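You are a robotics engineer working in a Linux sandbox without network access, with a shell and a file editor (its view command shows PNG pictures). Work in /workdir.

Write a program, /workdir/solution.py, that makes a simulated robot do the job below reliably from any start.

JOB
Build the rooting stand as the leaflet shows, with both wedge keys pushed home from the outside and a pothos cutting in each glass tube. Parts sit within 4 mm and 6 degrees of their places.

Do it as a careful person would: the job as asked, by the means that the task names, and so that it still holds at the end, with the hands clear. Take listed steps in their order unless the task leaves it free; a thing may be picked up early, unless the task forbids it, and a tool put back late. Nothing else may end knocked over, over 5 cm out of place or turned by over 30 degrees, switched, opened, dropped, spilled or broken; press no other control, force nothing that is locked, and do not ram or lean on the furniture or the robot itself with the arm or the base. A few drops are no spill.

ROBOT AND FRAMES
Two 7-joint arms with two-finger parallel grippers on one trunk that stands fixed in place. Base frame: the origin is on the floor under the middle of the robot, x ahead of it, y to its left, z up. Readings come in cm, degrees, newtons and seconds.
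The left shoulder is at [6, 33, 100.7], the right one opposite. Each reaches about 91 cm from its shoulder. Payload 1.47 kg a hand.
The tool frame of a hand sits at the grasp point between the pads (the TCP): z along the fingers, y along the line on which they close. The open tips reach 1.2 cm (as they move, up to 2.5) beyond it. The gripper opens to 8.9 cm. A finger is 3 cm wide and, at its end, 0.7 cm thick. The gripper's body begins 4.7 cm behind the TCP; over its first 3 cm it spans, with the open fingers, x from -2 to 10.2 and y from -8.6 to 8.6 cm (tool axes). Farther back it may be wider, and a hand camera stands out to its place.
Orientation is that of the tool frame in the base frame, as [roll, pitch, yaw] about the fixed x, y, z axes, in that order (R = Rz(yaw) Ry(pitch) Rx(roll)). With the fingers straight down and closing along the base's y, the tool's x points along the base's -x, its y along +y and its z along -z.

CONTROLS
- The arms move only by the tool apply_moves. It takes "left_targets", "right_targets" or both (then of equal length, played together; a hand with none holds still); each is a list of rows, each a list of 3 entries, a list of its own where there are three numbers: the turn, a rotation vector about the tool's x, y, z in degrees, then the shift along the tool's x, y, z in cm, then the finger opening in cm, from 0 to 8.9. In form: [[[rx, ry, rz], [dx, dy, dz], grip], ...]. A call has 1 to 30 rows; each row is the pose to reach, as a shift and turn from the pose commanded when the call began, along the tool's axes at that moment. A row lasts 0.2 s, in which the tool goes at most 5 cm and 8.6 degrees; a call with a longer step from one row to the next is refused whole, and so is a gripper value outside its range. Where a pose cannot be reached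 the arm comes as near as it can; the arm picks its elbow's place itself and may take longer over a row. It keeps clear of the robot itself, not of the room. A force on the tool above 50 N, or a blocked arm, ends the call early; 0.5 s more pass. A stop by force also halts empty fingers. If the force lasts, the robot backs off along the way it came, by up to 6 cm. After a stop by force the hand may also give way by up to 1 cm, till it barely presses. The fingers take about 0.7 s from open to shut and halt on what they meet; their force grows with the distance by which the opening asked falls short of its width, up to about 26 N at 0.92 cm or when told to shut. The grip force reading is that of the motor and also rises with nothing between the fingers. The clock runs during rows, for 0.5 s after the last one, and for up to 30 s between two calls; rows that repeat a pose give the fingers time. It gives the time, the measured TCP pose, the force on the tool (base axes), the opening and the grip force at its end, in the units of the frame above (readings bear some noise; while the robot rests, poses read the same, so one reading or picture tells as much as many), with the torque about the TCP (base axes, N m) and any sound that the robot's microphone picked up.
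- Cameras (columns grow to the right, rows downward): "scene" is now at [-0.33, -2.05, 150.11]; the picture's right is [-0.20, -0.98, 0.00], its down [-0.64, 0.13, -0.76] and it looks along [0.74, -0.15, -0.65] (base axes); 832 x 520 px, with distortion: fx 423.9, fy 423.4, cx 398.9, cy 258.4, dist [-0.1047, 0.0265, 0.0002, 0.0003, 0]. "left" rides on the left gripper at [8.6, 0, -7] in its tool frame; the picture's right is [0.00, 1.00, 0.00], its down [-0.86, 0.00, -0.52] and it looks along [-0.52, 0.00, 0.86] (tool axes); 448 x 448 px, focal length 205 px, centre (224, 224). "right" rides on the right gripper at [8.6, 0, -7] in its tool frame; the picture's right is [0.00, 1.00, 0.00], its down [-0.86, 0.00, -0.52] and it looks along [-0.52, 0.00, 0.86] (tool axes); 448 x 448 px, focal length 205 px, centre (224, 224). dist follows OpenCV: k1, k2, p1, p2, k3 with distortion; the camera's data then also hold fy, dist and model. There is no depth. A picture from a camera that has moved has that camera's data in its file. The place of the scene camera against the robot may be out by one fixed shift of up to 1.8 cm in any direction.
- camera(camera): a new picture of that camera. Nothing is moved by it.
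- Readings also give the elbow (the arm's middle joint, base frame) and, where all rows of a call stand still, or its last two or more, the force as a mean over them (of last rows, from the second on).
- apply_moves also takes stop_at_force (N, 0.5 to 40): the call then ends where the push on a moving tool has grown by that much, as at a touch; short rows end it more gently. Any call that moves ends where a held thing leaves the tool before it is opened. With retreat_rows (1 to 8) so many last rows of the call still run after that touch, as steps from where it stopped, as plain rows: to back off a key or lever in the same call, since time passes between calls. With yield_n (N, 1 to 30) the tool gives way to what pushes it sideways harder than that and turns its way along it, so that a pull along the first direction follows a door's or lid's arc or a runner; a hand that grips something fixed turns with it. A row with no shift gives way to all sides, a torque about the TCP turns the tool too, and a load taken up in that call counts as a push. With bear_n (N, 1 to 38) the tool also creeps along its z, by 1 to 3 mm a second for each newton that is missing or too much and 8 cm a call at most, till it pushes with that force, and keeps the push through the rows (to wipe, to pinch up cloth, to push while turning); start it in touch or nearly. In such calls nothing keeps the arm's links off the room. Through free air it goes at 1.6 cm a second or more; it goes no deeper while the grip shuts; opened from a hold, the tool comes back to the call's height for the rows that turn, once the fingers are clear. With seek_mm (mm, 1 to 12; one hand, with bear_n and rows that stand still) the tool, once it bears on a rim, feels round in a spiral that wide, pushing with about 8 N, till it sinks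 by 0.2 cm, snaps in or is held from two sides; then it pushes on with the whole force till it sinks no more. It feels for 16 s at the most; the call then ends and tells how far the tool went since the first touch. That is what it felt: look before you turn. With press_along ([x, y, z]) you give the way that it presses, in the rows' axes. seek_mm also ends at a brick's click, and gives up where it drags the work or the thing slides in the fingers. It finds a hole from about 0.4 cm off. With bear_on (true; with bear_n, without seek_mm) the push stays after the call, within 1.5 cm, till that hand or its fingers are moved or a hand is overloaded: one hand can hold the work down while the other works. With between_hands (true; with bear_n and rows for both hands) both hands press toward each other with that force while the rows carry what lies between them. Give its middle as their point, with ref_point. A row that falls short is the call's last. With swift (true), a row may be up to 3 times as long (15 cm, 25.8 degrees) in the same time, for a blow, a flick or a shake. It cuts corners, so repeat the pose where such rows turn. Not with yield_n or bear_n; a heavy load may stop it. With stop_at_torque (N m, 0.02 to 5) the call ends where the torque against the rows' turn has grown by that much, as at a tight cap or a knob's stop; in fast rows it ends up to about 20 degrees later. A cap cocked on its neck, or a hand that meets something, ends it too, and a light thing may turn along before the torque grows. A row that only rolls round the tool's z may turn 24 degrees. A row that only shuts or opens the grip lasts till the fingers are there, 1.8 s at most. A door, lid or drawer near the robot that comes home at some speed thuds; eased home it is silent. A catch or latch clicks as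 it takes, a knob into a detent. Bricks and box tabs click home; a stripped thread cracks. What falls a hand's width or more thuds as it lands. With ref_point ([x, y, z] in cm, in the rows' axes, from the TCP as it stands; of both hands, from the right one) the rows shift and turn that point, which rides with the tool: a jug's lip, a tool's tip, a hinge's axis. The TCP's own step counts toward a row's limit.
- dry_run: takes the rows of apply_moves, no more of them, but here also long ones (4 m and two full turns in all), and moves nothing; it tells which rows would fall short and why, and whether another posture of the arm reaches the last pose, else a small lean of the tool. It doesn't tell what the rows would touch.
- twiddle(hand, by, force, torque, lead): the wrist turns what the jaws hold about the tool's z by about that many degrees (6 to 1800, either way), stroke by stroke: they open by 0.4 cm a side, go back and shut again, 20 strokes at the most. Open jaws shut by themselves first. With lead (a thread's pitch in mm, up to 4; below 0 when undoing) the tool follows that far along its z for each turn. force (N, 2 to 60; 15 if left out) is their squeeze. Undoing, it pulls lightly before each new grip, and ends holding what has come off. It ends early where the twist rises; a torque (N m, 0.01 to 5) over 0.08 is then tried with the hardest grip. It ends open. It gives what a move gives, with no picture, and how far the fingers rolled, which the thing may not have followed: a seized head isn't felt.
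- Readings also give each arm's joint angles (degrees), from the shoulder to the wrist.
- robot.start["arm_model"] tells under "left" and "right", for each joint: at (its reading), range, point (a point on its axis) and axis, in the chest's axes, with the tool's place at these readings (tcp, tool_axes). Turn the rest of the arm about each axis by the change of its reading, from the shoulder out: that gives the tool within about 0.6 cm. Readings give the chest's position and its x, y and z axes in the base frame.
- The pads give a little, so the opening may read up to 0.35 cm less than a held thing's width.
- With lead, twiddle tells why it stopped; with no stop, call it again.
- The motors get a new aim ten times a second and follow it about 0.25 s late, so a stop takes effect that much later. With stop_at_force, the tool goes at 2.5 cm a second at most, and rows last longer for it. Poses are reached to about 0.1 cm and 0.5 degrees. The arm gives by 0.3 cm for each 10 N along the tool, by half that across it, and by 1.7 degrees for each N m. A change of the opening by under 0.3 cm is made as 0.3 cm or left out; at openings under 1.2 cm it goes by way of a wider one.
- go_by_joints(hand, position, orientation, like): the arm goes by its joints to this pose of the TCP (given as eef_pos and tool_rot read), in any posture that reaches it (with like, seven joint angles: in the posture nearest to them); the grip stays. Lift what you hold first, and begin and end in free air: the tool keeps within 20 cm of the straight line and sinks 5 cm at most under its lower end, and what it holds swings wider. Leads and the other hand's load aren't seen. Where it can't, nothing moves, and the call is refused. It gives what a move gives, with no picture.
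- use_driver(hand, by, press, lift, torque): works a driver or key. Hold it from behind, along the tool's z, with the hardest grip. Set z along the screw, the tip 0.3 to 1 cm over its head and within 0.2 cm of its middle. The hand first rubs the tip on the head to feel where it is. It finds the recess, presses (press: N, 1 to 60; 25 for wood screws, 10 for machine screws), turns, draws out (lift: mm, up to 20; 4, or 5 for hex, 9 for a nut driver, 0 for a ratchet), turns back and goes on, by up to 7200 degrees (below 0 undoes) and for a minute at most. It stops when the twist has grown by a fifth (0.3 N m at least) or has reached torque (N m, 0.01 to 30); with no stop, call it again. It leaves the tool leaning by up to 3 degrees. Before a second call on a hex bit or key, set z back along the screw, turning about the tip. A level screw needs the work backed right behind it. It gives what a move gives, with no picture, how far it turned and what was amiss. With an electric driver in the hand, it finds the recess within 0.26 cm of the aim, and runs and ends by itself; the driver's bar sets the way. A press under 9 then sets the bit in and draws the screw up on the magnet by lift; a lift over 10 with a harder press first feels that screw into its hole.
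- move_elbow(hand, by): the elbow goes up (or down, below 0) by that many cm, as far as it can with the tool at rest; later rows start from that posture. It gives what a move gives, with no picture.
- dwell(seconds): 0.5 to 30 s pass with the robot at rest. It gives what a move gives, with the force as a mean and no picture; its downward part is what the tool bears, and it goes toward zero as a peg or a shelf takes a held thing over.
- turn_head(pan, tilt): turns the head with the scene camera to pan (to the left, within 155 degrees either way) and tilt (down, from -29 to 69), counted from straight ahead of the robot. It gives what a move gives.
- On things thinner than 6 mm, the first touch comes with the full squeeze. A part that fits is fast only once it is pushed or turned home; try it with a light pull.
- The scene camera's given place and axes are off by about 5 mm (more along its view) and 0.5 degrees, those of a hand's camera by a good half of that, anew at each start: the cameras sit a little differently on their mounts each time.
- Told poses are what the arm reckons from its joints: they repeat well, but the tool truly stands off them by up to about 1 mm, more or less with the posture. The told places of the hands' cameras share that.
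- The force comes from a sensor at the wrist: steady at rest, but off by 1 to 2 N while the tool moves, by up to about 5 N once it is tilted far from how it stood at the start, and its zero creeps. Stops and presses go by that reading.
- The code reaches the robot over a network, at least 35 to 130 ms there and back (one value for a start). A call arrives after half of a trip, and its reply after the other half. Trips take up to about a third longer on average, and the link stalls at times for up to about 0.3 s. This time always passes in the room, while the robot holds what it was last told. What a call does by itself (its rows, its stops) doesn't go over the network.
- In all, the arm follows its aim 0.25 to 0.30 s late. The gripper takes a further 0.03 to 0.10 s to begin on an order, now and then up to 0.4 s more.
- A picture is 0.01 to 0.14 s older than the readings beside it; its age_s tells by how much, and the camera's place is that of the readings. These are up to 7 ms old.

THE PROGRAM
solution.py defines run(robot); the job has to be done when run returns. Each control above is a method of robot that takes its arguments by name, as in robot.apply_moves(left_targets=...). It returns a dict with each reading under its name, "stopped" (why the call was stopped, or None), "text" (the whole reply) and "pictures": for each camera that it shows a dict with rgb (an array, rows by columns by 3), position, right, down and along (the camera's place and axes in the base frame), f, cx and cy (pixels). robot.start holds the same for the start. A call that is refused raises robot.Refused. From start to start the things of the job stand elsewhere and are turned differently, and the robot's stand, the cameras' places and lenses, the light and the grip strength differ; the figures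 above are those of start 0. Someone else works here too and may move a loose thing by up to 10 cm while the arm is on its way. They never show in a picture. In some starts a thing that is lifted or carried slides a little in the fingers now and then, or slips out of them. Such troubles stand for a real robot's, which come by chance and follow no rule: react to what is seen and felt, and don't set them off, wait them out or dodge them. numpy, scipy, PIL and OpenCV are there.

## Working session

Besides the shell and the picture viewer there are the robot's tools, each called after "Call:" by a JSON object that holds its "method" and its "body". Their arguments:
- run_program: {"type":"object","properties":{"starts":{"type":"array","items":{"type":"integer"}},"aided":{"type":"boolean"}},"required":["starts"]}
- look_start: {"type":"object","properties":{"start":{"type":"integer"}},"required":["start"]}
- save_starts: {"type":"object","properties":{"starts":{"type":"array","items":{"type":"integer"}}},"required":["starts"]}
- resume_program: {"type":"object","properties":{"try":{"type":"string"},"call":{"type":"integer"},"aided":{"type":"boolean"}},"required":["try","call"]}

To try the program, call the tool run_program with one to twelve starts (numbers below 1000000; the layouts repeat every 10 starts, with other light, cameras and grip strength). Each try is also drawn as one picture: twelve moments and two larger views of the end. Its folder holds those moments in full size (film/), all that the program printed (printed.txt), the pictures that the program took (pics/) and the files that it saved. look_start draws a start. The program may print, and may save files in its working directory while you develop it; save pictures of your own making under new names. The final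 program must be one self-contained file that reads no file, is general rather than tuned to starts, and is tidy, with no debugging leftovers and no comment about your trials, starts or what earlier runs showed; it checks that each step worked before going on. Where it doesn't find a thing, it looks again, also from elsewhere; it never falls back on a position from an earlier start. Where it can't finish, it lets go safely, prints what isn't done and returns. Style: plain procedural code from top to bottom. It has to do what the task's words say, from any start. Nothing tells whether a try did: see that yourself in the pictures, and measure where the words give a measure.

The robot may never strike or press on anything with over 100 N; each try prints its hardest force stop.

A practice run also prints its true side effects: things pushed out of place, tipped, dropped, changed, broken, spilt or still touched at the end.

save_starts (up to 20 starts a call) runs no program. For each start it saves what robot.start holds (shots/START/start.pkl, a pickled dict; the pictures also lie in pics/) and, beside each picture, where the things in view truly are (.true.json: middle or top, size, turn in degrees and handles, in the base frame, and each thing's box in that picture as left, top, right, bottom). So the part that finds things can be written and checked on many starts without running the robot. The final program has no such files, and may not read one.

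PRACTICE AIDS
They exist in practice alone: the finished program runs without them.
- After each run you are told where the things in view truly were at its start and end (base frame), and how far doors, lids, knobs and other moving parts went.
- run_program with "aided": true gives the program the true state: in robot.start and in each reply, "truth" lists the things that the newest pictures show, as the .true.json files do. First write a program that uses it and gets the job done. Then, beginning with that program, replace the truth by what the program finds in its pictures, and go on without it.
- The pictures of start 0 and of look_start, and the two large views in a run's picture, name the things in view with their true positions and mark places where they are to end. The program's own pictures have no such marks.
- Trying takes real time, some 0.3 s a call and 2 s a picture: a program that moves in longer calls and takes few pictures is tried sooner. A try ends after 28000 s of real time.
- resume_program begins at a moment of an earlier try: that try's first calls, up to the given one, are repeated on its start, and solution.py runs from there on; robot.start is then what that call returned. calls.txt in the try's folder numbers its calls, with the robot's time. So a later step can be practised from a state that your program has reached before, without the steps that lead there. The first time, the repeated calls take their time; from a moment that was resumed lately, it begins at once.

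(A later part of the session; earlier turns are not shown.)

```bash
cd /workdir; mkdir -p dev; cat > dev/explore_lib.py <<'EOF'
import pickle
import numpy as np
import cv2
from scipy.spatial.transform import Rotation as Rot

DOWN = np.diag([-1.0, 1.0, -1.0])
CAM_AT = np.array([8.6, 0, -7.0])
S = {}
LOG = []

def rz(a): return Rot.from_euler('z', a, degrees=True).as_matrix()
def ry(a): return Rot.from_euler('y', a, degrees=True).as_matrix()
def rx(a): return Rot.from_euler('x', a, degrees=True).as_matrix()

def pose(hand):
    r = S['last']
    return np.array(r[hand + '_eef_pos'], float), Rot.from_euler('xyz', r[hand + '_tool_rot'], degrees=True).as_matrix()

def init(robot):
    S['robot'] = robot
    S['last'] = robot.start
    S['grip'] = {h: robot.start[h + '_grip_width'] for h in ('left', 'right')}

def move(hand, p, R=None, grip=None, step=4.0, turn=8.0, **kw):
    p0, R0 = pose(hand)
    R = R0 if R is None else R
    if grip is not None: S['grip'][hand] = grip
    d = R0.T @ (np.array(p, float) - p0)
    w = Rot.from_matrix(R0.T @ R).as_rotvec(degrees=True)
    n = int(max(1, np.ceil(np.linalg.norm(d) / step), np.ceil(np.linalg.norm(w) / turn)))
    m = min(n, 30)
    rows = [[list(w * k / n), list(d * k / n), min(8.9, S['grip'][hand])] for k in range(1, m + 1)]
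    r = S['robot'].apply_moves(**{hand + '_targets': rows}, **kw)
    S['last'] = r
    p1, R1 = pose(hand)
    if n > 30 and not r['stopped']:
        return move(hand, p, R, grip, step, turn, **kw)
    print('%.1f move' % r['time'], hand, np.round(p, 2), 'err', np.round(p1 - p, 2), np.round(Rot.from_matrix(R1 @ R.T).as_rotvec(degrees=True), 2), 'F', r[hand + '_ft_force'], 'w', r[hand + '_grip_width'], r[hand + '_joint angles'], r['stopped'], list(r.get('pictures', {})))
    return r

def snap(cam, name):
    r = S['robot'].camera(camera=cam)
    pic = r['pictures'][cam]
    LOG.append(dict(name=name, cam=cam, pic=pic, truth=r.get('truth'), read={k: v for k, v in S['last'].items() if k not in ('pictures', 'truth')}))
    cv2.imwrite('x_%s.png' % name, pic['rgb'][::-1, ::-1, ::-1] if cam != 'scene' else pic['rgb'][:, :, ::-1])
    return r

def cam_pose(hand, c, R):
    return move(hand, np.array(c) - R @ CAM_AT, R)

def done():
    pickle.dump(LOG, open('log.pkl', 'wb'))
EOF
python3 - <<'EOF'
import pickle,numpy as np,cv2
d=pickle.load(open('/workdir/shots/10/start.pkl','rb'))
p=d['pictures']['scene']
def ray(u,v):
    K=np.array([[p['f'],0,p['cx']],[0,p['fy'],p['cy']],[0,0,1]])
    x,y=cv2.undistortPoints(np.array([[[u,v]]],float),K,p['dist'])[0,0]
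    return p['along']+x*p['right']+y*p['down']
for u,v in [(270,196),(446,196)]:
    r=ray(u,v); print(p['position']+r*(74.5-p['position'][2])/r[2])
for u,v in [(269,69),(448,69)]:
    r=ray(u,v)
    for z in (92,95,98,101): print(z,p['position']+r*(z-p['position'][2])/r[2])
EOF
```

```text
[91.61118807 32.13078048 74.5       ]
[ 91.38171942 -11.82463177  74.5       ]
92 [126.08916064  35.92368157  92.        ]
95 [119.43070656  34.03673873  95.        ]
98 [112.77225247  32.14979588  98.        ]
101 [106.11379838  30.26285304 101.        ]
92 [125.2056184  -13.65937503  92.        ]
95 [118.59356072 -12.94262157  95.        ]
98 [111.98150304 -12.22586811  98.        ]
101 [105.36944536 -11.50911465 101.        ]
```

```bash
cd /workdir; cat dev/explore_lib.py > solution.py; cat >> solution.py <<'EOF'

def run(robot):
    init(robot)
    r = move('left', [45, 25, 110], DOWN)
    print(r['text'])
    P = ry(-34) @ DOWN
    for i, (x, y, z) in enumerate([(76, 12, 104), (83, 22, 103), (83, 10, 103), (82, 0, 103), (78, 22, 94), (78, 8, 94)]):
        cam_pose('left', [x, y, z], P); snap('left', 'leaf%d' % i)
    move('left', [60, 20, 108], DOWN)
    V = ry(31.2) @ DOWN
    cam_pose('left', [68, 8, 104], V); snap('left', 'top_all')
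    cam_pose('left', [56.8, 10, 91], V); snap('left', 'top_wide')
    cam_pose('left', [70, 10, 92], V); snap('left', 'top_base')
    cam_pose('left', [78, 8, 92], V); snap('left', 'top_long')
    cam_pose('left', [60, 10, 104], DOWN)
    cam_pose('left', [71, 29.3, 106], V); snap('left', 'top_up')
    cam_pose('left', [52, 29.3, 100], DOWN); snap('left', 'front_up')
    cam_pose('left', [49, 27, 88], DOWN); snap('left', 'keys')
    move('left', [55, 30, 102], DOWN)
    Q = rz(-90) @ ry(-35) @ DOWN
    move('left', [60, 50, 100], rz(-45) @ ry(-20) @ DOWN)
    cam_pose('left', [71.5, 52, 90], Q); snap('left', 'side_up')
    cam_pose('left', [66, 50, 86], rz(-70) @ ry(-45) @ DOWN); snap('left', 'side_up2')
    move('left', [55, 45, 105], DOWN)
    move('right', [45, -30, 108], DOWN)
    cam_pose('right', [62, -22, 108], V); snap('right', 'top_tubes')
    cam_pose('right', [50, -30, 105], DOWN); snap('right', 'front_cut')
    cam_pose('right', [40, -15, 100], DOWN); snap('right', 'front_tubes')
    move('right', [55, -48, 104], rz(45) @ ry(-20) @ DOWN)
    cam_pose('right', [66, -50, 92], rz(90) @ ry(-35) @ DOWN); snap('right', 'side_cut')
    snap('scene', 'scene')
    done()
EOF
```

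```text
(no output)
```

Call:
{"method": "run_program", "body": {"starts": [10], "aided": true}}

```text
start 10: the program ran to its end; ended at 55 s after 47 calls; force stops 0; side effects: none; picture: runs/002_start10/film.png
truly, at the start (base frame, cm): stand base middle [70.0, 6.4, 75.2], turned -91.0 degrees; stepped upright middle [71.5, 32.1, 81.7], turned -85.0 degrees; wedge key middle [60.5, 22.4, 75.2], turned -118.0 degrees; stepped upright middle [72.0, 26.5, 81.7], turned -85.0 degrees; wedge key middle [56.8, 34.0, 75.2], turned 88.0 degrees; wide rail middle [56.8, 4.7, 74.7], turned -92.0 degrees; long rail middle [79.6, 1.4, 74.7], turned -92.0 degrees; glass tube middle [53.9, -14.6, 81.3], turned -95.0 degrees; pothos cutting middle [61.7, -31.2, 82.4], turned -22.0 degrees; glass tube middle [59.3, -15.1, 81.3], turned -95.0 degrees; pothos cutting middle [67.1, -31.3, 82.4], turned 18.0 degrees; glass tube middle [64.7, -15.6, 81.3], turned -95.0 degrees; pothos cutting middle [72.5, -31.5, 82.4], turned -7.0 degrees; glass tube middle [70.1, -16.1, 81.3], turned -95.0 degrees; pothos cutting middle [77.9, -31.7, 82.4], turned 8.0 degrees; brown box right front ear middle [54.9, -61.3, 74.1], turned to -0.0 degrees (shut 90.0, open 0.0)
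truly, at the end (base frame, cm): stand base middle [70.0, 6.4, 75.2], turned -91.0 degrees; stepped upright middle [71.5, 32.1, 81.7], turned -85.0 degrees; wedge key middle [60.5, 22.4, 75.2], turned -118.0 degrees; stepped upright middle [72.0, 26.5, 81.7], turned -85.0 degrees; wedge key middle [56.8, 34.0, 75.2], turned 88.0 degrees; wide rail middle [56.8, 4.7, 74.7], turned -92.0 degrees; long rail middle [79.6, 1.4, 74.7], turned -92.0 degrees; glass tube middle [53.9, -14.6, 81.3], turned -95.0 degrees; pothos cutting middle [61.7, -31.2, 82.4], turned -22.0 degrees; glass tube middle [59.3, -15.1, 81.3], turned -95.0 degrees; pothos cutting middle [67.1, -31.3, 82.4], turned 18.0 degrees; glass tube middle [64.7, -15.6, 81.3], turned -95.0 degrees; pothos cutting middle [72.5, -31.5, 82.4], turned -7.0 degrees; glass tube middle [70.1, -16.1, 81.3], turned -95.0 degrees; pothos cutting middle [77.9, -31.7, 82.4], turned 8.0 degrees; cutting holder middle [69.8, -31.4, 77.7], turned -92.0 degrees
truly, parts that move: brown box right front ear turns from 90 (shut) to 0 (open) degrees: -0 at the start, -0 to -0 on the way, -0 at the end
56] err [-21.01   1.99  -0.96] [-0.34  0.    0.01] F [-0.2, -0.2, 0.1] w 8.88 [20.2, 74.1, -8.2, 26.0, 17.4, 110.0, -162.6] None []
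24.8 move left [68.6 10.  97. ] err [ 0.01 -0.1  -0.07] [ 0.1  0.3 -0.1] F [-0.2, -0.1, -0.2] w 8.88 [23.3, 44.8, -6.2, 51.8, 4.4, 83.9, -161.7] None []
25.9 move left [74.73 29.3  95.56] err [ -5.17 -15.81   1.01] [  0.05 -25.7   -0.23] F [-0.1, 0.0, -0.2] w 8.88 [17.9, 57.1, -5.0, 29.8, 5.6, 98.5, -164.6] None []
28.7 move left [60.6 29.3 93. ] err [ 0.01 -0.09  0.12] [ 0.2 -0.  -0.1] F [-0.1, 0.1, -0.1] w 8.88 [2.0, 16.5, 2.3, 102.0, -1.0, 61.6, -175.4] None []
31.2 move left [57.6 27.  81. ] err [0.04 0.06 0.02] [0.2 0.  0. ] F [-0.1, -0.1, -0.1] w 8.88 [3.2, 21.8, 3.6, 116.3, -2.3, 42.1, -171.7] None []
33.2 move left [ 55  30 102] err [-0.05  0.08  0.02] [-0.1 -0.   0.1] F [0.1, 0.7, -0.3] w 8.88 [-25.1, 2.8, 29.1, 105.3, -1.3, 72.3, -175.5] None []
37.4 move left [ 60  50 100] err [-1.84 -7.12  0.64] [ 2.9   6.73 15.57] F [0.0, 0.0, -0.1] w 8.88 [-69.2, 92.7, 126.0, 101.7, -83.9, 112.7, -175.3] None []
38.4 move left [71.5  40.94 89.2 ] err [-13.22   2.    11.31] [18.59 13.4  59.32] F [-0.2, -0.1, 0.1] w 8.88 [-64.4, 98.9, 132.1, 101.5, -90.1, 119.5, -175.3] None []
39.5 move left [69.77 39.63 87.13] err [-11.5    3.28  13.4 ] [23.43 22.51 38.89] F [-0.1, -0.2, -0.2] w 8.88 [-64.4, 98.9, 132.1, 101.6, -90.1, 119.5, -175.3] None []
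41.5 move left [ 55  45 105] err [ 0.02 -0.01  0.03] [ 0.1 -0.1  0. ] F [-0.2, 0.2, -0.3] w 8.88 [-61.4, 85.4, 131.3, 90.4, -83.7, 131.1, -146.9] None []
44.0 move right [ 45 -30 108] err [ 0.    0.05 -0.03] [-0.1  0.1  0. ] F [0.2, -0.4, 0.5] w 8.88 [-39.0, -21.6, 35.5, 115.3, 12.3, 82.8, 173.1] None []
46.7 move right [ 65.73 -22.    97.56] err [-3.99 -1.6   1.93] [ 0.08 -6.2  -0.15] F [-0.1, -0.7, 0.2] w 8.88 [-159.8, -64.5, 106.9, 23.4, 62.9, 131.9, 176.1] None []
48.5 move right [ 58.6 -30.   98. ] err [-0.06 -0.01  0.  ] [ 0.1  0.3 -0. ] F [0.1, -0.2, 0.1] w 8.88 [-113.8, -61.6, 79.6, 96.9, 60.3, 96.0, 145.0] None []
50.4 move right [ 48.6 -15.   93. ] err [ 0.02  0.   -0.08] [-0.2 -0.3 -0.1] F [0.0, -0.2, -0.1] w 8.88 [-82.4, -70.4, 74.6, 116.6, 65.5, 93.9, 157.4] None []
53.0 move right [ 55 -48 104] err [ 0.18  0.05 -0.07] [ 0.14 -0.    0.33] F [0.7, 0.0, -0.1] w 8.88 [-127.3, -35.9, 80.9, 103.9, 55.6, 87.1, 80.3] None []
54.9 move right [ 66.   -38.94  91.2 ] err [-0.02 -0.08  0.1 ] [-0.2  -0.08  0.14] F [-0.2, -0.9, 0.7] w 8.88 [-163.4, -50.8, 122.2, 75.3, 68.4, 99.6, 48.0] None []
```

```bash
cd /workdir/runs/002_start10; ls . pics film | head -90; head -50 printed.txt | cut -c1-230; head -20 calls.txt | cut -c1-200
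```

```text
.:
calls.txt
film
film.png
log.pkl
pics
printed.txt
solution.py
x_front_cut.png
x_front_tubes.png
x_front_up.png
x_keys.png
x_leaf0.png
x_leaf1.png
x_leaf2.png
x_leaf3.png
x_leaf4.png
x_leaf5.png
x_scene.png
x_side_cut.png
x_side_up.png
x_side_up2.png
x_top_all.png
x_top_base.png
x_top_long.png
x_top_tubes.png
x_top_up.png
x_top_wide.png

film:
00_0s.png
01_5s.png
02_12s.png
03_19s.png
04_25s.png
05_31s.png
06_31s.png
07_37s.png
08_44s.png
09_50s.png
10_55s.png
11_55s.png

pics:
000_left.json
000_left.png
000_right.json
000_right.png
000_scene.json
000_scene.png
003_left.json
003_left.png
006_left.json
006_left.png
008_left.json
008_left.png
010_left.json
010_left.png
012_left.json
012_left.png
015_left.json
015_left.png
018_left.json
018_left.png
021_left.json
021_left.png
023_left.json
023_left.png
025_left.json
025_left.png
029_left.json
029_left.png
031_left.json
031_left.png
034_left.json
034_left.png
039_left.json
039_left.png
041_left.json
041_left.png
046_right.json
046_right.png
048_right.json
048_right.png
051_right.json
051_right.png
054_right.json
054_right.png
055_scene.json
055_scene.png
1.1 move left [ 45  25 110] err [-0.01  0.05 -0.01] [-0.1 -0.   0. ] F [-0.1, -0.2, 0.0] w 8.88 [52.1, -19.0, -33.4, 110.7, -10.2, 85.3, -159.0] None []
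time: 1.1
left_eef_pos: [44.99, 25.05, 109.99]
left_tool_rot: [-179.9, 0.0, -180.0]
left_ft_force: [-0.1, -0.2, 0.0]
left_ft_torque: [0.03, -0.03, 0.0]
left_grip_width: 8.88
left_finger_force: 0.0
left_joint angles: [52.1, -19.0, -33.4, 110.7, -10.2, 85.3, -159.0]
left_elbow: [4.99, 39.02, 129.82]
right_eef_pos: [34.95, -60.67, 107.92]
right_tool_rot: [180.0, 0.0, 180.0]
right_ft_force: [-0.1, -0.1, 0.1]
right_ft_torque: [0.01, -0.01, 0.0]
right_grip_width: 8.88
right_finger_force: 0.1
right_joint angles: [-53.2, -15.3, 8.2, 114.3, 2.2, 80.9, 134.4]
right_elbow: [4.99, -30.41, 130.3]
left joints allow a turn about the tool's z of: [70.0, -340.0]
chest position: [0.02, -0.01, 100.69]
chest axes: [[1.0, 0.0, 0.0], [0.0, 1.0, 0.0], [0.0, 0.0, 1.0]]
head pan, tilt: [-0.1, 46.5]
4.3 move left [ 87.04  12.   103.01] err [-2.78  0.85  0.31] [0.08 2.2  0.25] F [0.2, 0.0, -0.2] w 8.88 [22.0, 64.0, -27.7, 21.4, 17.7, 65.8, -166.5] None []
5.4 move left [ 94.04  22.   102.01] err [-9.61 -8.84  1.4 ] [-0.   2.   0.2] F [0.0, 0.0, -0.2] w 8.88 [21.6, 63.9, -27.6, 21.4, 17.8, 65.6, -166.8] None []
6.4 move left [ 94.04  10.   102.01] err [-9.62  3.2   1.25] [0.08 2.1  0.25] F [0.1, -0.1, -0.2] w 8.88 [21.6, 64.0, -27.6, 21.5, 17.7, 65.5, -166.8] None []
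7.5 move left [ 93.04   0.   102.01] err [-8.61 13.1   1.26] [0.08 2.1  0.25] F [-0.1, -0.1, 0.0] w 8.88 [21.8, 63.9, -27.5, 21.7, 17.7, 65.4, -166.8] None []
9.9 move left [89.04 22.   93.01] err [ 0.11 -0.03 -0.01] [-0.25  0.1  -0.07] F [0.0, -0.3, -0.1] w 8.88 [15.7, 66.8, -22.3, 34.9, 18.7, 46.7, -176.1] None []
12.1 move left [89.04  8.   93.01] err [-7.000e-02  1.055e+01 -1.000e-02] [-0.25  0.   -0.17] F [0.0, -0.2, -0.1] w 8.88 [14.9, 74.4, -21.4, 20.0, 15.5, 53.1, -170.5] None []
15.0 move left [ 60  20 108] err [-0.05 -0.05 -0.05] [ 0.1 -0.1 -0.1] F [0.1, -0.3, 0.0] w 8.88 [33.5, 17.3, -25.0, 78.1, 7.1, 86.0, -171.1] None []
16.6 move left [71.73  8.   93.56] err [-7.11  7.24  8.69] [  0.2  -19.     0.02] F [-0.3, -0.2, 0.2] w 8.88 [20.1, 53.7, -18.6, 26.3, 17.6, 113.0, -167.3] None []
19.4 move left [60.53 10.   80.56] err [-0.03  0.    0.01] [-0.34  0.1   0.01] F [-0.2, -0.2, -0.2] w 8.88 [21.7, 70.9, -11.1, 32.2, 19.4, 107.5, -164.0] None []
21.4 move left [73.73 10.   81.56] err [-1.306e+01 -1.000e-02 -1.000e+00] [-0.34  0.1   0.01] F [0.0, -0.2, -0.8] w 8.88 [20.3, 74.0, -8.2, 26.2, 17.4, 110.0, -162.6] None []
22.6 move left [81.73  8.   81.56] err [-21.01   1.99  -0.96] [-0.34  0.    0.01] F [-0.2, -0.2, 0.1] w 8.88 [20.2, 74.1, -8.2, 26.0, 17.4, 110.0, -162.6] None []
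24.8 move left [68.6 10.  97. ] err [ 0.01 -0.1  -0.07] [ 0.1  0.3 -0.1] F [-0.2, -0.1, -0.2] w 8.88 [23.3, 44.8, -6.2, 51.8, 4.4, 83.9, -161.7] None []
25.9 move left [74.73 29.3  95.56] err [ -5.17 -15.81   1.01] [  0.05 -25.7   -0.23] F [-0.1, 0.0, -0.2] w 8.88 [17.9, 57.1, -5.0, 29.8, 5.6, 98.5, -164.6] None []
28.7 move left [60.6 29.3 93. ] err [ 0.01 -0.09  0.12] [ 0.2 -0.  -0.1] F [-0.1, 0.1, -0.1] w 8.88 [2.0, 16.5, 2.3, 102.0, -1.0, 61.6, -175.4] None []
31.2 move left [57.6 27.  81. ] err [0.04 0.06 0.02] [0.2 0.  0. ] F [-0.1, -0.1, -0.1] w 8.88 [3.2, 21.8, 3.6, 116.3, -2.3, 42.1, -171.7] None []
33.2 move left [ 55  30 102] err [-0.05  0.08  0.02] [-0.1 -0.   0.1] F [0.1, 0.7, -0.3] w 8.88 [-25.1, 2.8, 29.1, 105.3, -1.3, 72.3, -175.5] None []
37.4 move left [ 60  50 100] err [-1.84 -7.12  0.64] [ 2.9   6.73 15.57] F [0.0, 0.0, -0.1] w 8.88 [-69.2, 92.7, 126.0, 101.7, -83.9, 112.7, -175.3] None []
38.4 move left [71.5  40.94 89.2 ] err [-13.22   2.    11.31] [18.59 13.4  59.32] F [-0.2, -0.1, 0.1] w 8.88 [-64.4, 98.9, 132.1, 101.5, -90.1, 119.5, -175.3] None []
39.5 move left [69.77 39.63 87.13] err [-11.5    3.28  13.4 ] [23.43 22.51 38.89] F [-0.1, -0.2, -0.2] w 8.88 [-64.4, 98.9, 132.1, 101.6, -90.1, 119.5, -175.3] None []
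41.5 move left [ 55  45 105] err [ 0.02 -0.01  0.03] [ 0.1 -0.1  0. ] F [-0.2, 0.2, -0.3] w 8.88 [-61.4, 85.4, 131.3, 90.4, -83.7, 131.1, -146.9] None []
44.0 move right [ 45 -30 108] err [ 0.    0.05 -0.03] [-0.1  0.1  0. ] F [0.2, -0.4, 0.5] w 8.88 [-39.0, -21.6, 35.5, 115.3, 12.3, 82.8, 173.1] None []
46.7 move right [ 65.73 -22.    97.56] err [-3.99 -1.6   1.93] [ 0.08 -6.2  -0.15] F [-0.1, -0.7, 0.2] w 8.88 [-159.8, -64.5, 106.9, 23.4, 62.9, 131.9, 176.1] None []
48.5 move right [ 58.6 -30.   98. ] err [-0.06 -0.01  0.  ] [ 0.1  0.3 -0. ] F [0.1, -0.2, 0.1] w 8.88 [-113.8, -61.6, 79.6, 96.9, 60.3, 96.0, 145.0] None []
50.4 move right [ 48.6 -15.   93. ] err [ 0.02  0.   -0.08] [-0.2 -0.3 -0.1] F [0.0, -0.2, -0.1] w 8.88 [-82.4, -70.4, 74.6, 116.6, 65.5, 93.9, 157.4] None []
53.0 move right [ 55 -48 104] err [ 0.18  0.05 -0.07] [ 0.14 -0.    0.33] F [0.7, 0.0, -0.1] w 8.88 [-127.3, -35.9, 80.9, 103.9, 55.6, 87.1, 80.3] None []
54.9 move right [ 66.   -38.94  91.2 ] err [-0.02 -0.08  0.1 ] [-0.2  -0.08  0.14] F [-0.2, -0.9, 0.7] w 8.88 [-163.4, -50.8, 122.2, 75.3, 68.4, 99.6, 48.0] None []
1 1.1 s apply_moves
2 4.3 s apply_moves
3 4.4 s camera
4 5.4 s apply_moves
5 5.5 s camera
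6 6.4 s apply_moves
7 6.6 s camera
8 7.5 s apply_moves
9 7.6 s camera
10 9.9 s apply_moves
11 10.0 s camera
12 12.1 s apply_moves
13 12.2 s camera
14 15.0 s apply_moves
15 16.6 s apply_moves
16 16.8 s camera
17 19.4 s apply_moves
18 19.6 s camera
19 21.4 s apply_moves
20 21.5 s camera
```

```bash
cd /workdir; cat > dev/mont.py <<'EOF'
import sys,cv2,numpy as np
# usage: mont.py out scale cols file[:x0,y0,x1,y1] ...
out,sc,cols=sys.argv[1],float(sys.argv[2]),int(sys.argv[3])
ims=[]
for a in sys.argv[4:]:
    f,*c=a.split(':')
    im=cv2.imread(f)
    if c:
        x0,y0,x1,y1=map(int,c[0].split(','));im=im[y0:y1,x0:x1]
    im=cv2.resize(im,None,fx=sc,fy=sc,interpolation=cv2.INTER_CUBIC if sc>1 else cv2.INTER_AREA)
    cv2.putText(im,f.split('/')[-1][:-4],(4,16),0,0.5,(0,0,255),1)
    ims.append(im)
H=max(i.shape[0] for i in ims);W=max(i.shape[1] for i in ims)
rows=-(-len(ims)//cols)
M=np.zeros((H*rows,W*cols,3),np.uint8)
for k,i in enumerate(ims):
    M[k//cols*H:k//cols*H+i.shape[0],k%cols*W:k%cols*W+i.shape[1]]=i
cv2.imwrite(out,M)
EOF
R=runs/002_start10; python3 dev/mont.py view/a.png 2 2 $R/x_leaf0.png $R/x_leaf4.png $R/x_leaf5.png $R/x_side_cut.png;  python3 dev/mont.py view/b.png 2 2 $R/x_top_wide.png $R/x_front_up.png $R/x_keys.png $R/x_front_tubes.png
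```

```text
(no output)
```

View /workdir/view/a.png

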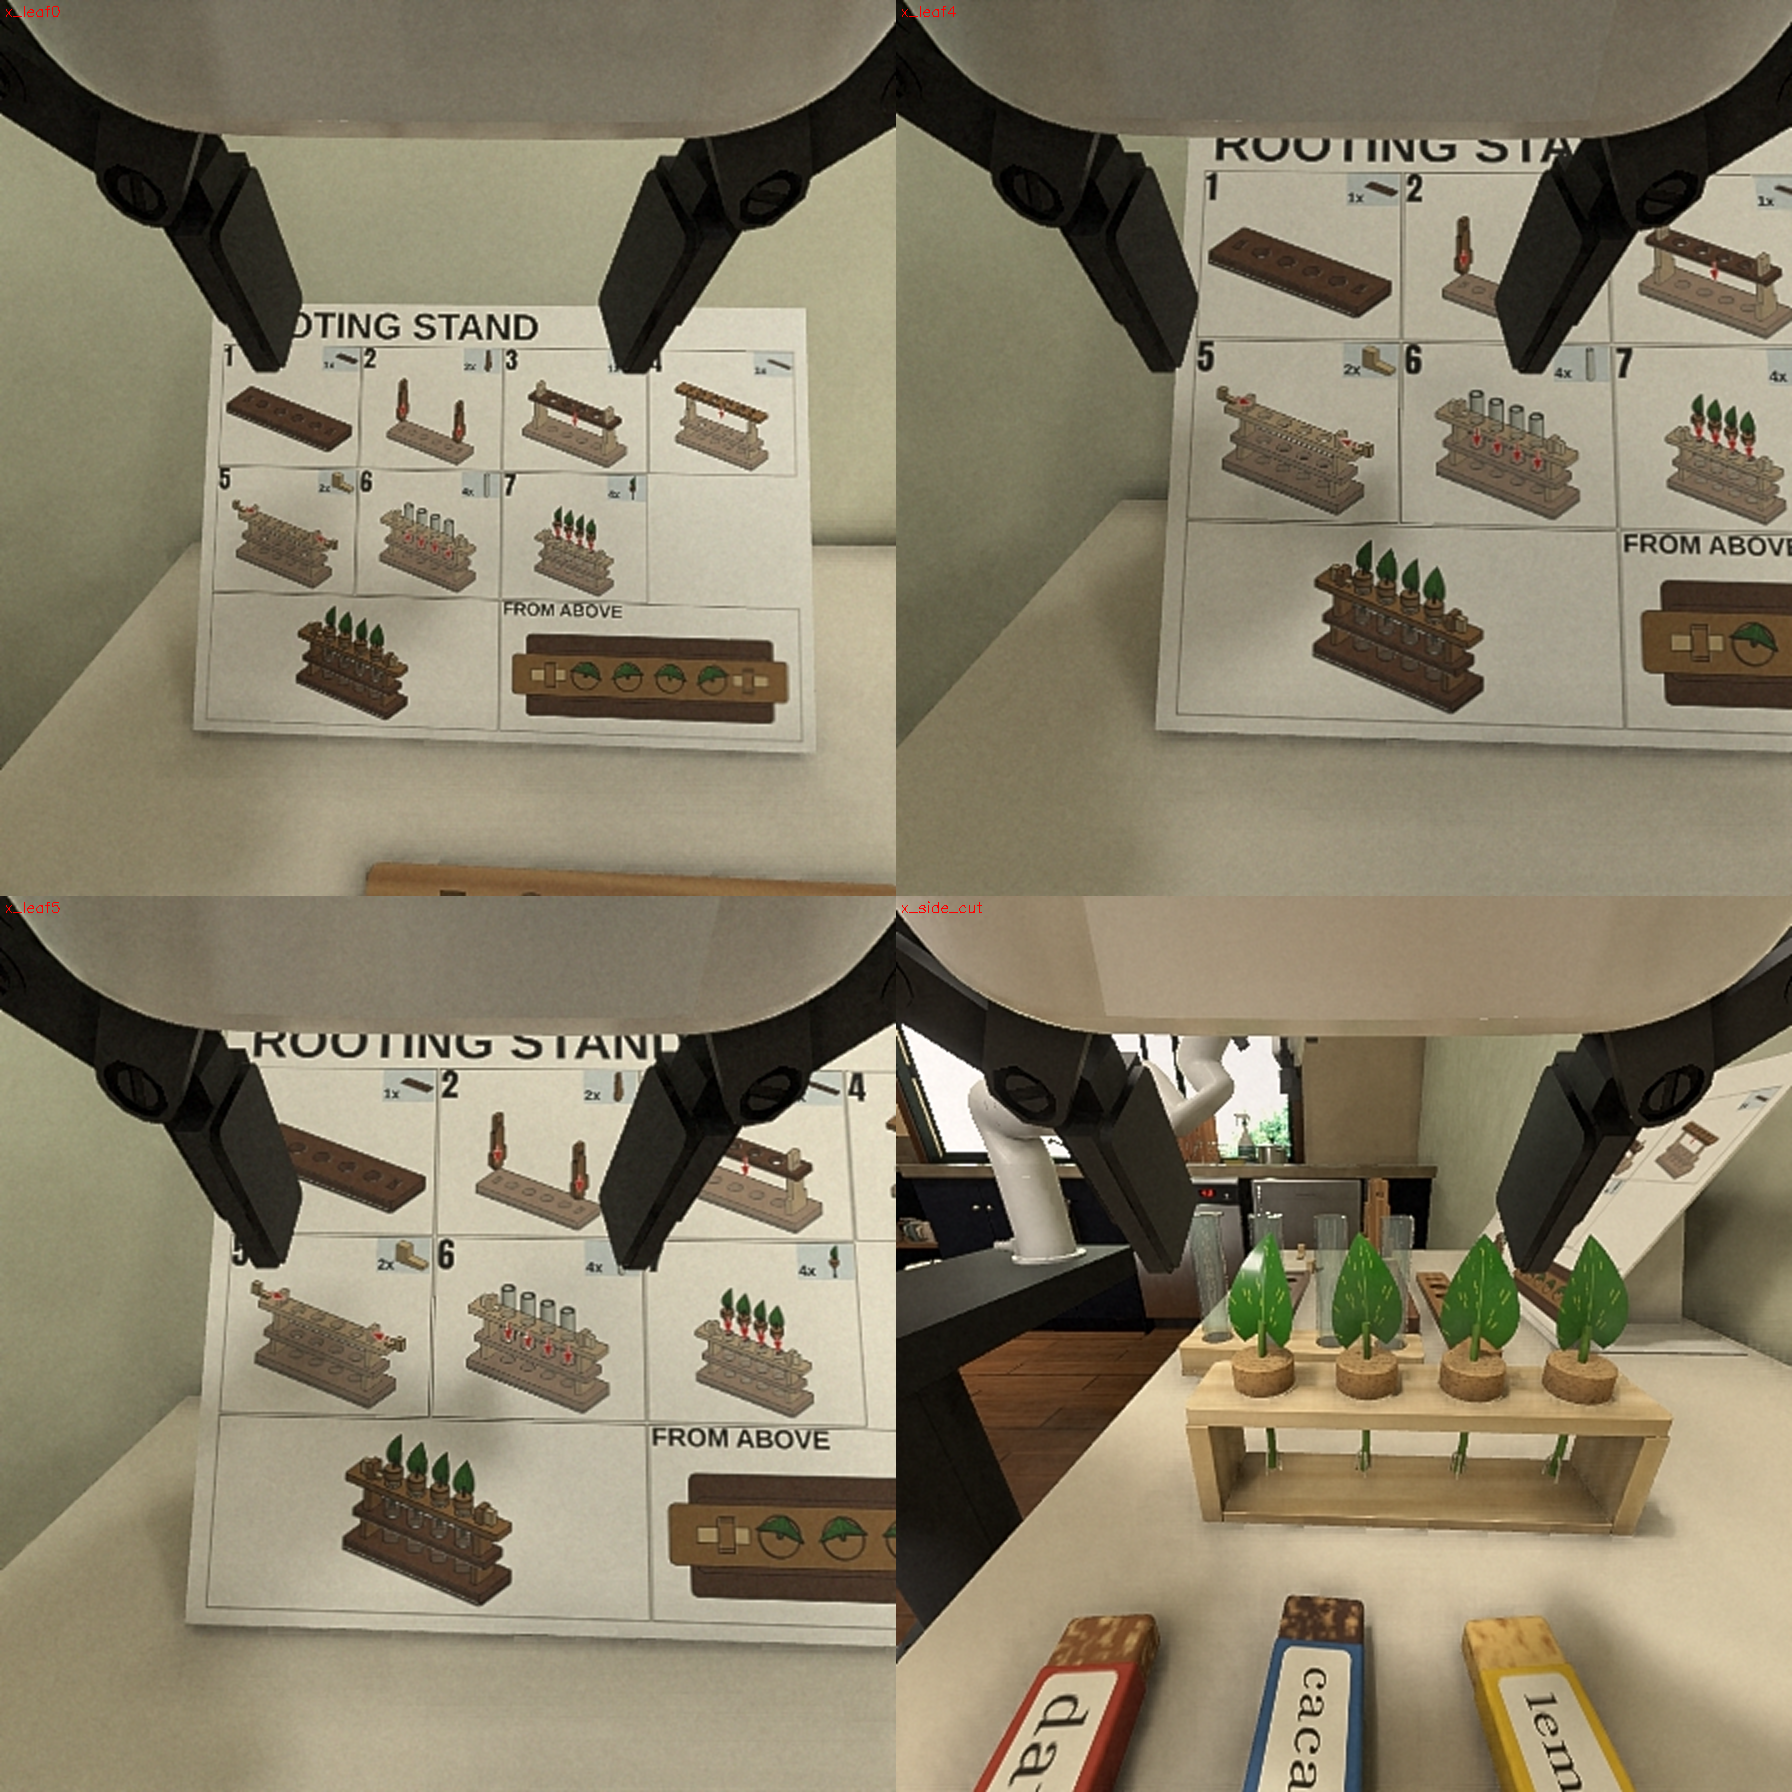

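View /workdir/view/b.png

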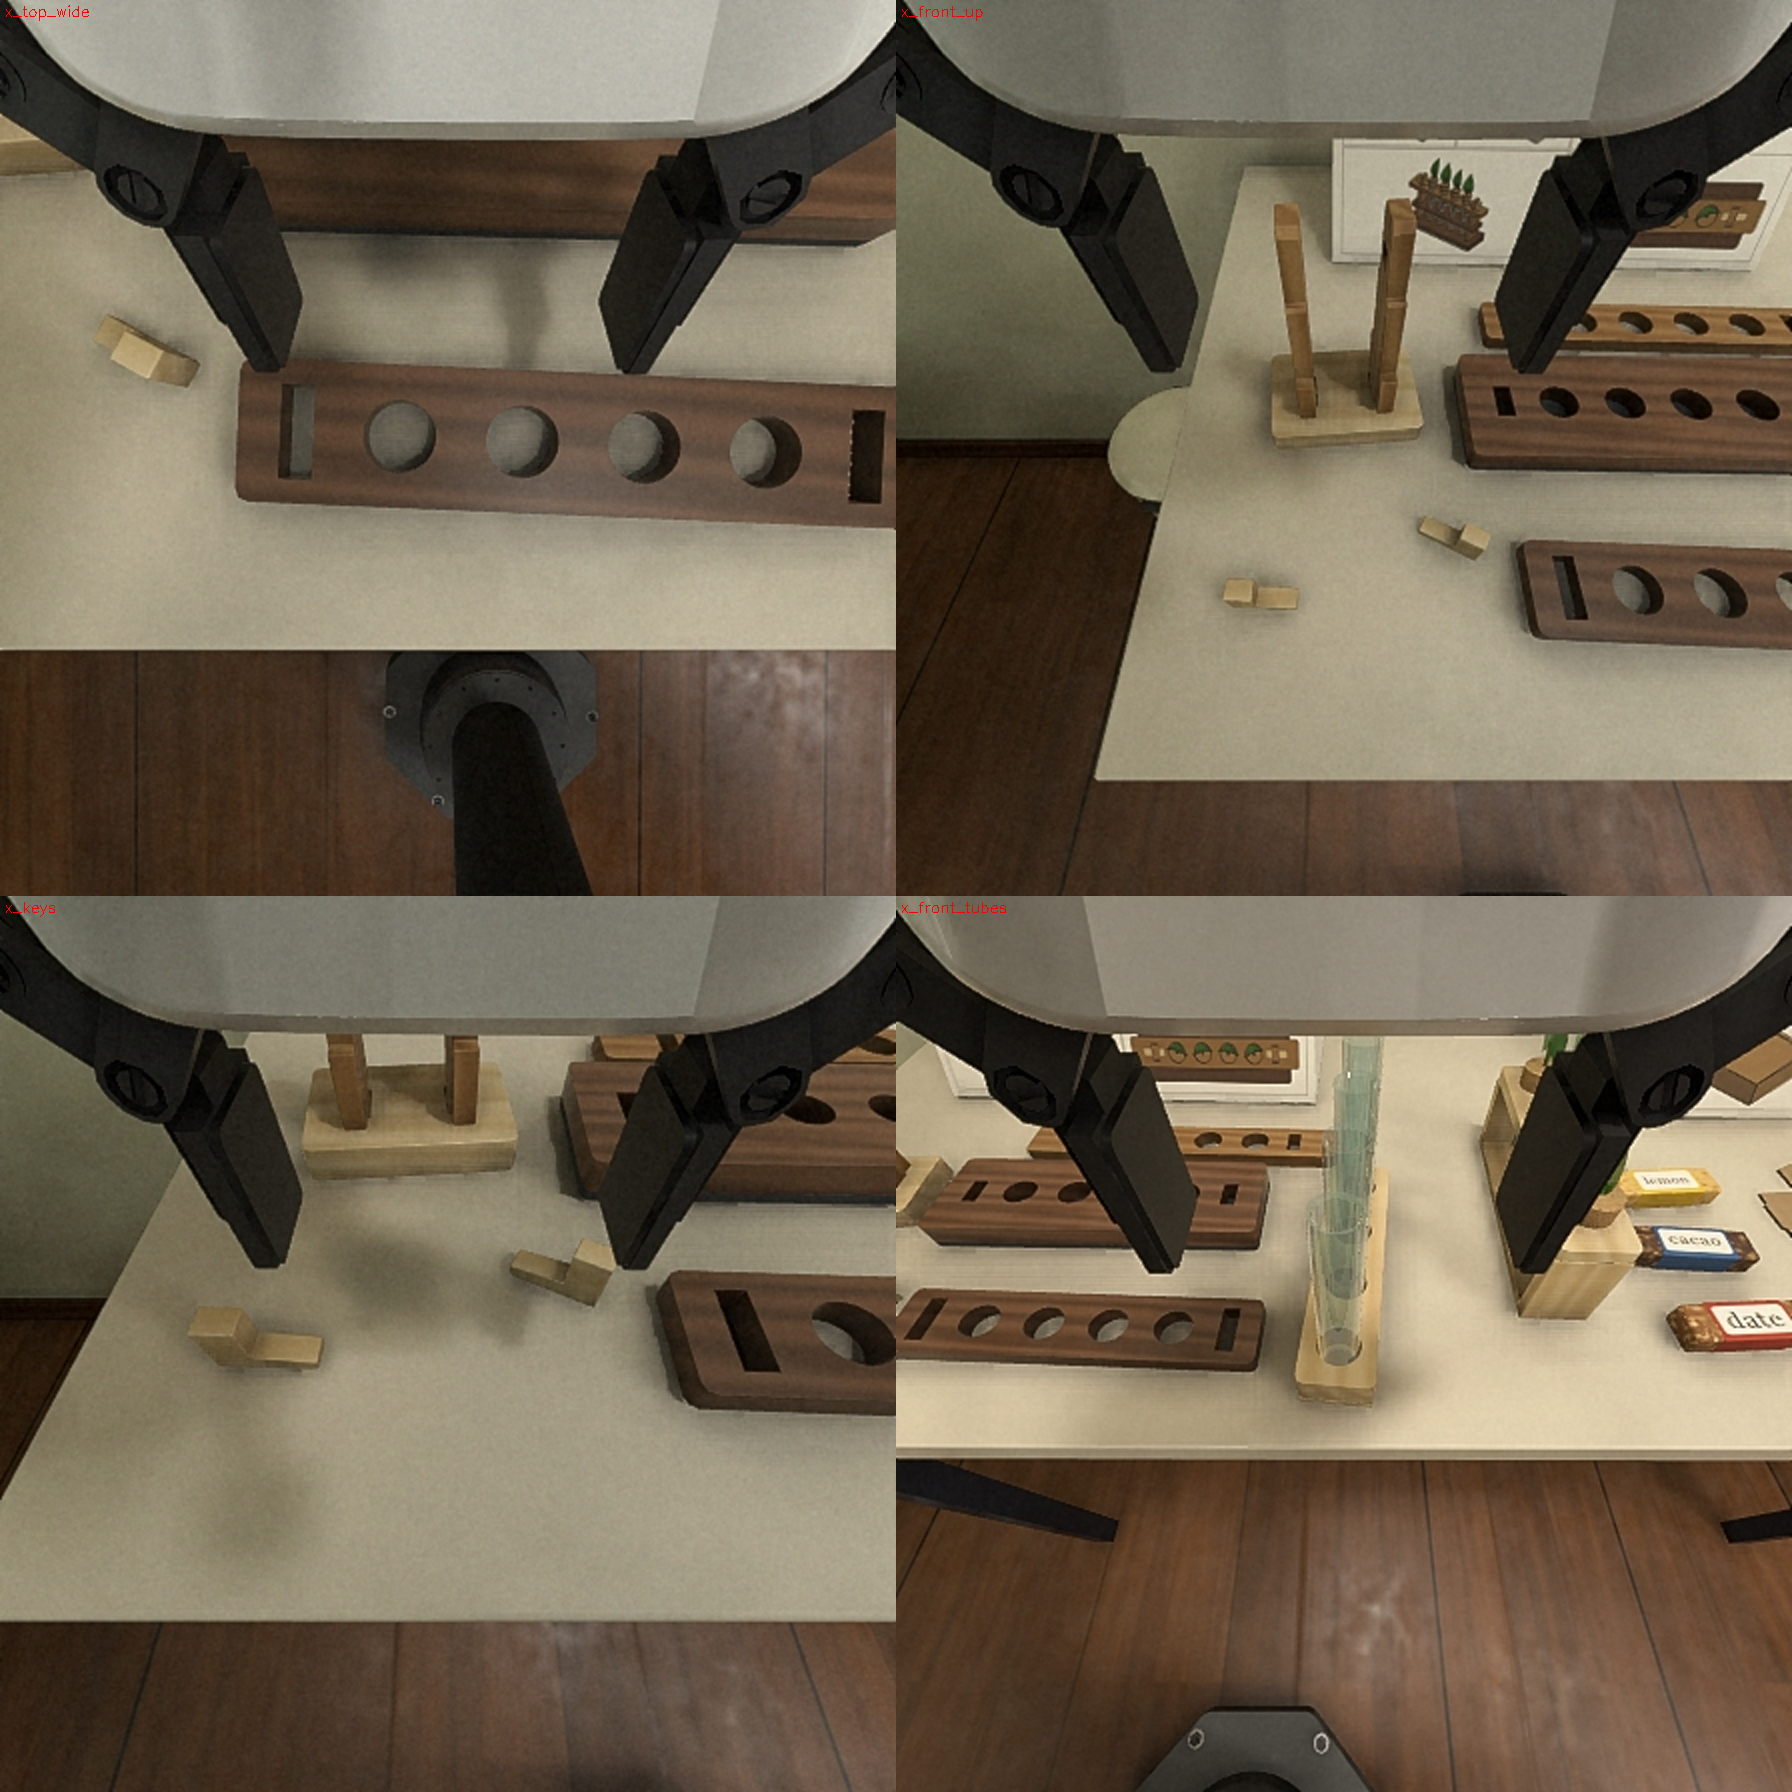

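```bash
cd /workdir; cat > dev/kin.py <<'EOF'
import pickle, numpy as np
from scipy.spatial.transform import Rotation as Rot
d=pickle.load(open('/workdir/shots/10/start.pkl','rb'))
AM=d['arm_model']; CH=np.array(d['chest position'])
def rz(a): return Rot.from_euler('z', a, degrees=True).as_matrix()
def ry(a): return Rot.from_euler('y', a, degrees=True).as_matrix()
def rx(a): return Rot.from_euler('x', a, degrees=True).as_matrix()
def tool(az,t): return rz(az)@ry(-t)@np.diag([1.,-1,-1])
def fk(hand,q):
    m=AM[hand]; R=np.eye(3); t=np.zeros(3); P=[];A=[]
    for i in range(7):
        a=np.array(m['axis'][i]);a=a/np.linalg.norm(a); p=np.array(m['point'][i])
        P.append(R@p+t+CH);A.append(R@a)
        Q=Rot.from_rotvec(a*np.radians(q[i]-m['at'][i])).as_matrix()
        t=t+R@(p-Q@p);R=R@Q
    return R@np.array(m['tcp'])+t+CH, R@np.array(m['tool_axes']).T, np.array(P),np.array(A)
def ik(hand,p,R,q0):
    q=np.array(q0,float); rg=np.array(AM[hand]['range'])
    for it in range(200):
        p1,R1,P,A=fk(hand,q)
        e=np.r_[p-p1,20*Rot.from_matrix(R@R1.T).as_rotvec()]
        if np.linalg.norm(e)<1e-2:break
        J=np.vstack([np.cross(A,p1-P).T,20*A.T])
        dq=np.degrees(J.T@np.linalg.solve(J@J.T+4*np.eye(6),e))
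        q=np.clip(q+dq*min(1,15/abs(dq).max()),rg[:,0],rg[:,1])
    return q,np.linalg.norm(e)
if __name__=='__main__':
    for h in ('left','right'):
        for j4 in (0,10,15,20,22,25,30,40,60):
            p,R,P,A=fk(h,[0,60,0,j4,0,60,0]); print(h,j4,np.linalg.norm(P[5]-P[0]).round(2),p.round(1),R[:,0].round(2),R[:,2].round(2),P[3].round(1))
        print((P[6]-P[5])@R,(p-P[6])@R)
    for h,p,az,t in [('left',[55,25,100],0,30),('left',[70,5,88],-20,35),('left',[81,17,76],0,35),('right',[55,-25,100],0,30),('right',[70,12,101],35,50),('right',[54,-15,87],20,50)]:
        q,e=ik(h,np.array(p,float),tool(az,t),[0,20,0,90,0,40,0]);print(h,p,q.round(0),round(e,2),fk(h,q)[2][3].round(0))
EOF
python3 dev/kin.py; python3 - <<'EOF'
import pickle,numpy as np
L=pickle.load(open('/workdir/runs/002_start10/log.pkl','rb'))
P={l['name']:l['pic'] for l in L}
def hit(n,u,v,z):
    p=P[n];u=447-(u/2-.25);v=447-(v/2-.25)
    r=p['along']+(u-p['cx'])/p['f']*p['right']+(v-p['cy'])/p['f']*p['down']
    return (p['position']+r*(z-p['position'][2])/r[2]).round(2)
print('table',hit('front_up',1097-896,779,74),hit('front_up',1245-896,167,74),hit('top_wide',100,650,74))
print('slot',[hit('top_wide',u,v,75.3) for u,v in [(282,383),(315,385),(312,479),(278,478),(853,410),(885,411),(881,503),(848,501)]])
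print('holes',[hit('top_wide',u,v,75.3) for u,v in [(364,436),(436,436),(486,442),(558,442),(608,447),(680,447),(730,452),(801,452)]])
EOF
```

```text
left 0 63.61 [ 85.   33.  128.9] [0.5  0.   0.87] [ 0.87  0.   -0.5 ] [ 34.   33.  110.8]
left 10 64.48 [ 87.3  33.  119.7] [0.64 0.   0.77] [ 0.77  0.   -0.64] [ 34.   33.  110.8]
left 15 64.73 [ 87.9  33.  115.1] [0.71 0.   0.71] [ 0.71  0.   -0.71] [ 34.   33.  110.8]
left 20 64.87 [ 88.1  33.  110.3] [0.77 0.   0.64] [ 0.64  0.   -0.77] [ 34.   33.  110.8]
left 22 64.88 [ 88.   33.  108.5] [0.79 0.   0.62] [ 0.62  0.   -0.79] [ 34.   33.  110.8]
left 25 64.88 [ 87.8  33.  105.6] [0.82 0.   0.57] [ 0.57  0.   -0.82] [ 34.   33.  110.8]
left 30 64.76 [ 87.2  33.  101. ] [0.87 0.   0.5 ] [ 0.5   0.   -0.87] [ 34.   33.  110.8]
left 40 64.17 [84.7 33.  91.9] [0.94 0.   0.34] [ 0.34  0.   -0.94] [ 34.   33.  110.8]
left 60 61.54 [75.1 33.  75.7] [ 1.  0. -0.] [-0.  0. -1.] [ 34.   33.  110.8]
[7.59338096e+00 4.68473134e-03 9.69620400e+00] [-1.0090000e-03  4.8300000e-04  1.4980012e+01]
right 0 63.59 [ 85.  -33.  128.9] [ 0.5  -0.    0.87] [ 0.87  0.   -0.5 ] [ 34.  -33.  110.8]
right 10 64.46 [ 87.3 -33.  119.8] [0.64 0.   0.77] [ 0.77  0.   -0.64] [ 34.  -33.  110.8]
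right 15 64.72 [ 87.9 -33.  115.1] [0.71 0.   0.71] [ 0.71  0.   -0.71] [ 34.  -33.  110.8]
right 20 64.85 [ 88.1 -33.  110.4] [0.77 0.   0.64] [ 0.64  0.   -0.77] [ 34.  -33.  110.8]
right 22 64.87 [ 88.  -33.  108.5] [0.79 0.   0.62] [ 0.62  0.   -0.79] [ 34.  -33.  110.8]
right 25 64.86 [ 87.8 -33.  105.7] [0.82 0.   0.57] [ 0.57  0.   -0.82] [ 34.  -33.  110.8]
right 30 64.75 [ 87.2 -33.  101. ] [0.87 0.   0.5 ] [ 0.5   0.   -0.87] [ 34.  -33.  110.8]
right 40 64.16 [ 84.7 -33.   91.9] [0.94 0.   0.34] [ 0.34  0.   -0.94] [ 34.  -33.  110.8]
right 60 61.53 [ 75.2 -33.   75.7] [1. 0. 0.] [ 0.  0. -1.] [ 34.  -33.  110.8]
[7.60190448e+00 2.70184842e-03 9.70003900e+00] [-4.494e-03  4.494e-03  1.498e+01]
left [55, 25, 100] [  6. -14.   4. 138.  -9.  27.  18.] 0.0 [  4.  33. 130.]
left [70, 5, 88] [ 22.  32.   1. 103. -12.  10.  14.] 0.01 [ 24.  25. 123.]
left [81, 17, 76] [19. 58. -9. 79. -9.  9. 25.] 0.0 [ 32.  25. 112.]
right [55, -25, 100] [  6. -14.   4. 138.  -9.  27.  18.] 0.0 [  4. -33. 130.]
right [70, 12, 101] [ 28.  35.   7.  85. -14.  10.  10.] 0.0 [ 24. -22. 122.]
right [54, -15, 87] [  8.  13.  14. 153.   6. -36.  -6.] 0.01 [ 17. -30. 128.]
table [48.37 41.72 74.  ] [108.82  41.59  74.  ] [48.35 24.42 74.  ]
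slot [array([59.19, 16.38, 75.3 ]), array([59.11, 15.12, 75.3 ]), array([55.52, 15.24, 75.3 ]), array([55.56, 16.54, 75.3 ]), array([58.16, -5.51, 75.3 ]), array([58.12, -6.75, 75.3 ]), array([54.58, -6.61, 75.3 ]), array([54.66, -5.33, 75.3 ])]
holes [array([57.16, 13.25, 75.3 ]), array([57.16, 10.5 , 75.3 ]), array([56.93,  8.59, 75.3 ]), array([56.93,  5.83, 75.3 ]), array([56.74,  3.91, 75.3 ]), array([56.74,  1.15, 75.3 ]), array([56.54, -0.78, 75.3 ]), array([56.54, -3.51, 75.3 ])]
```

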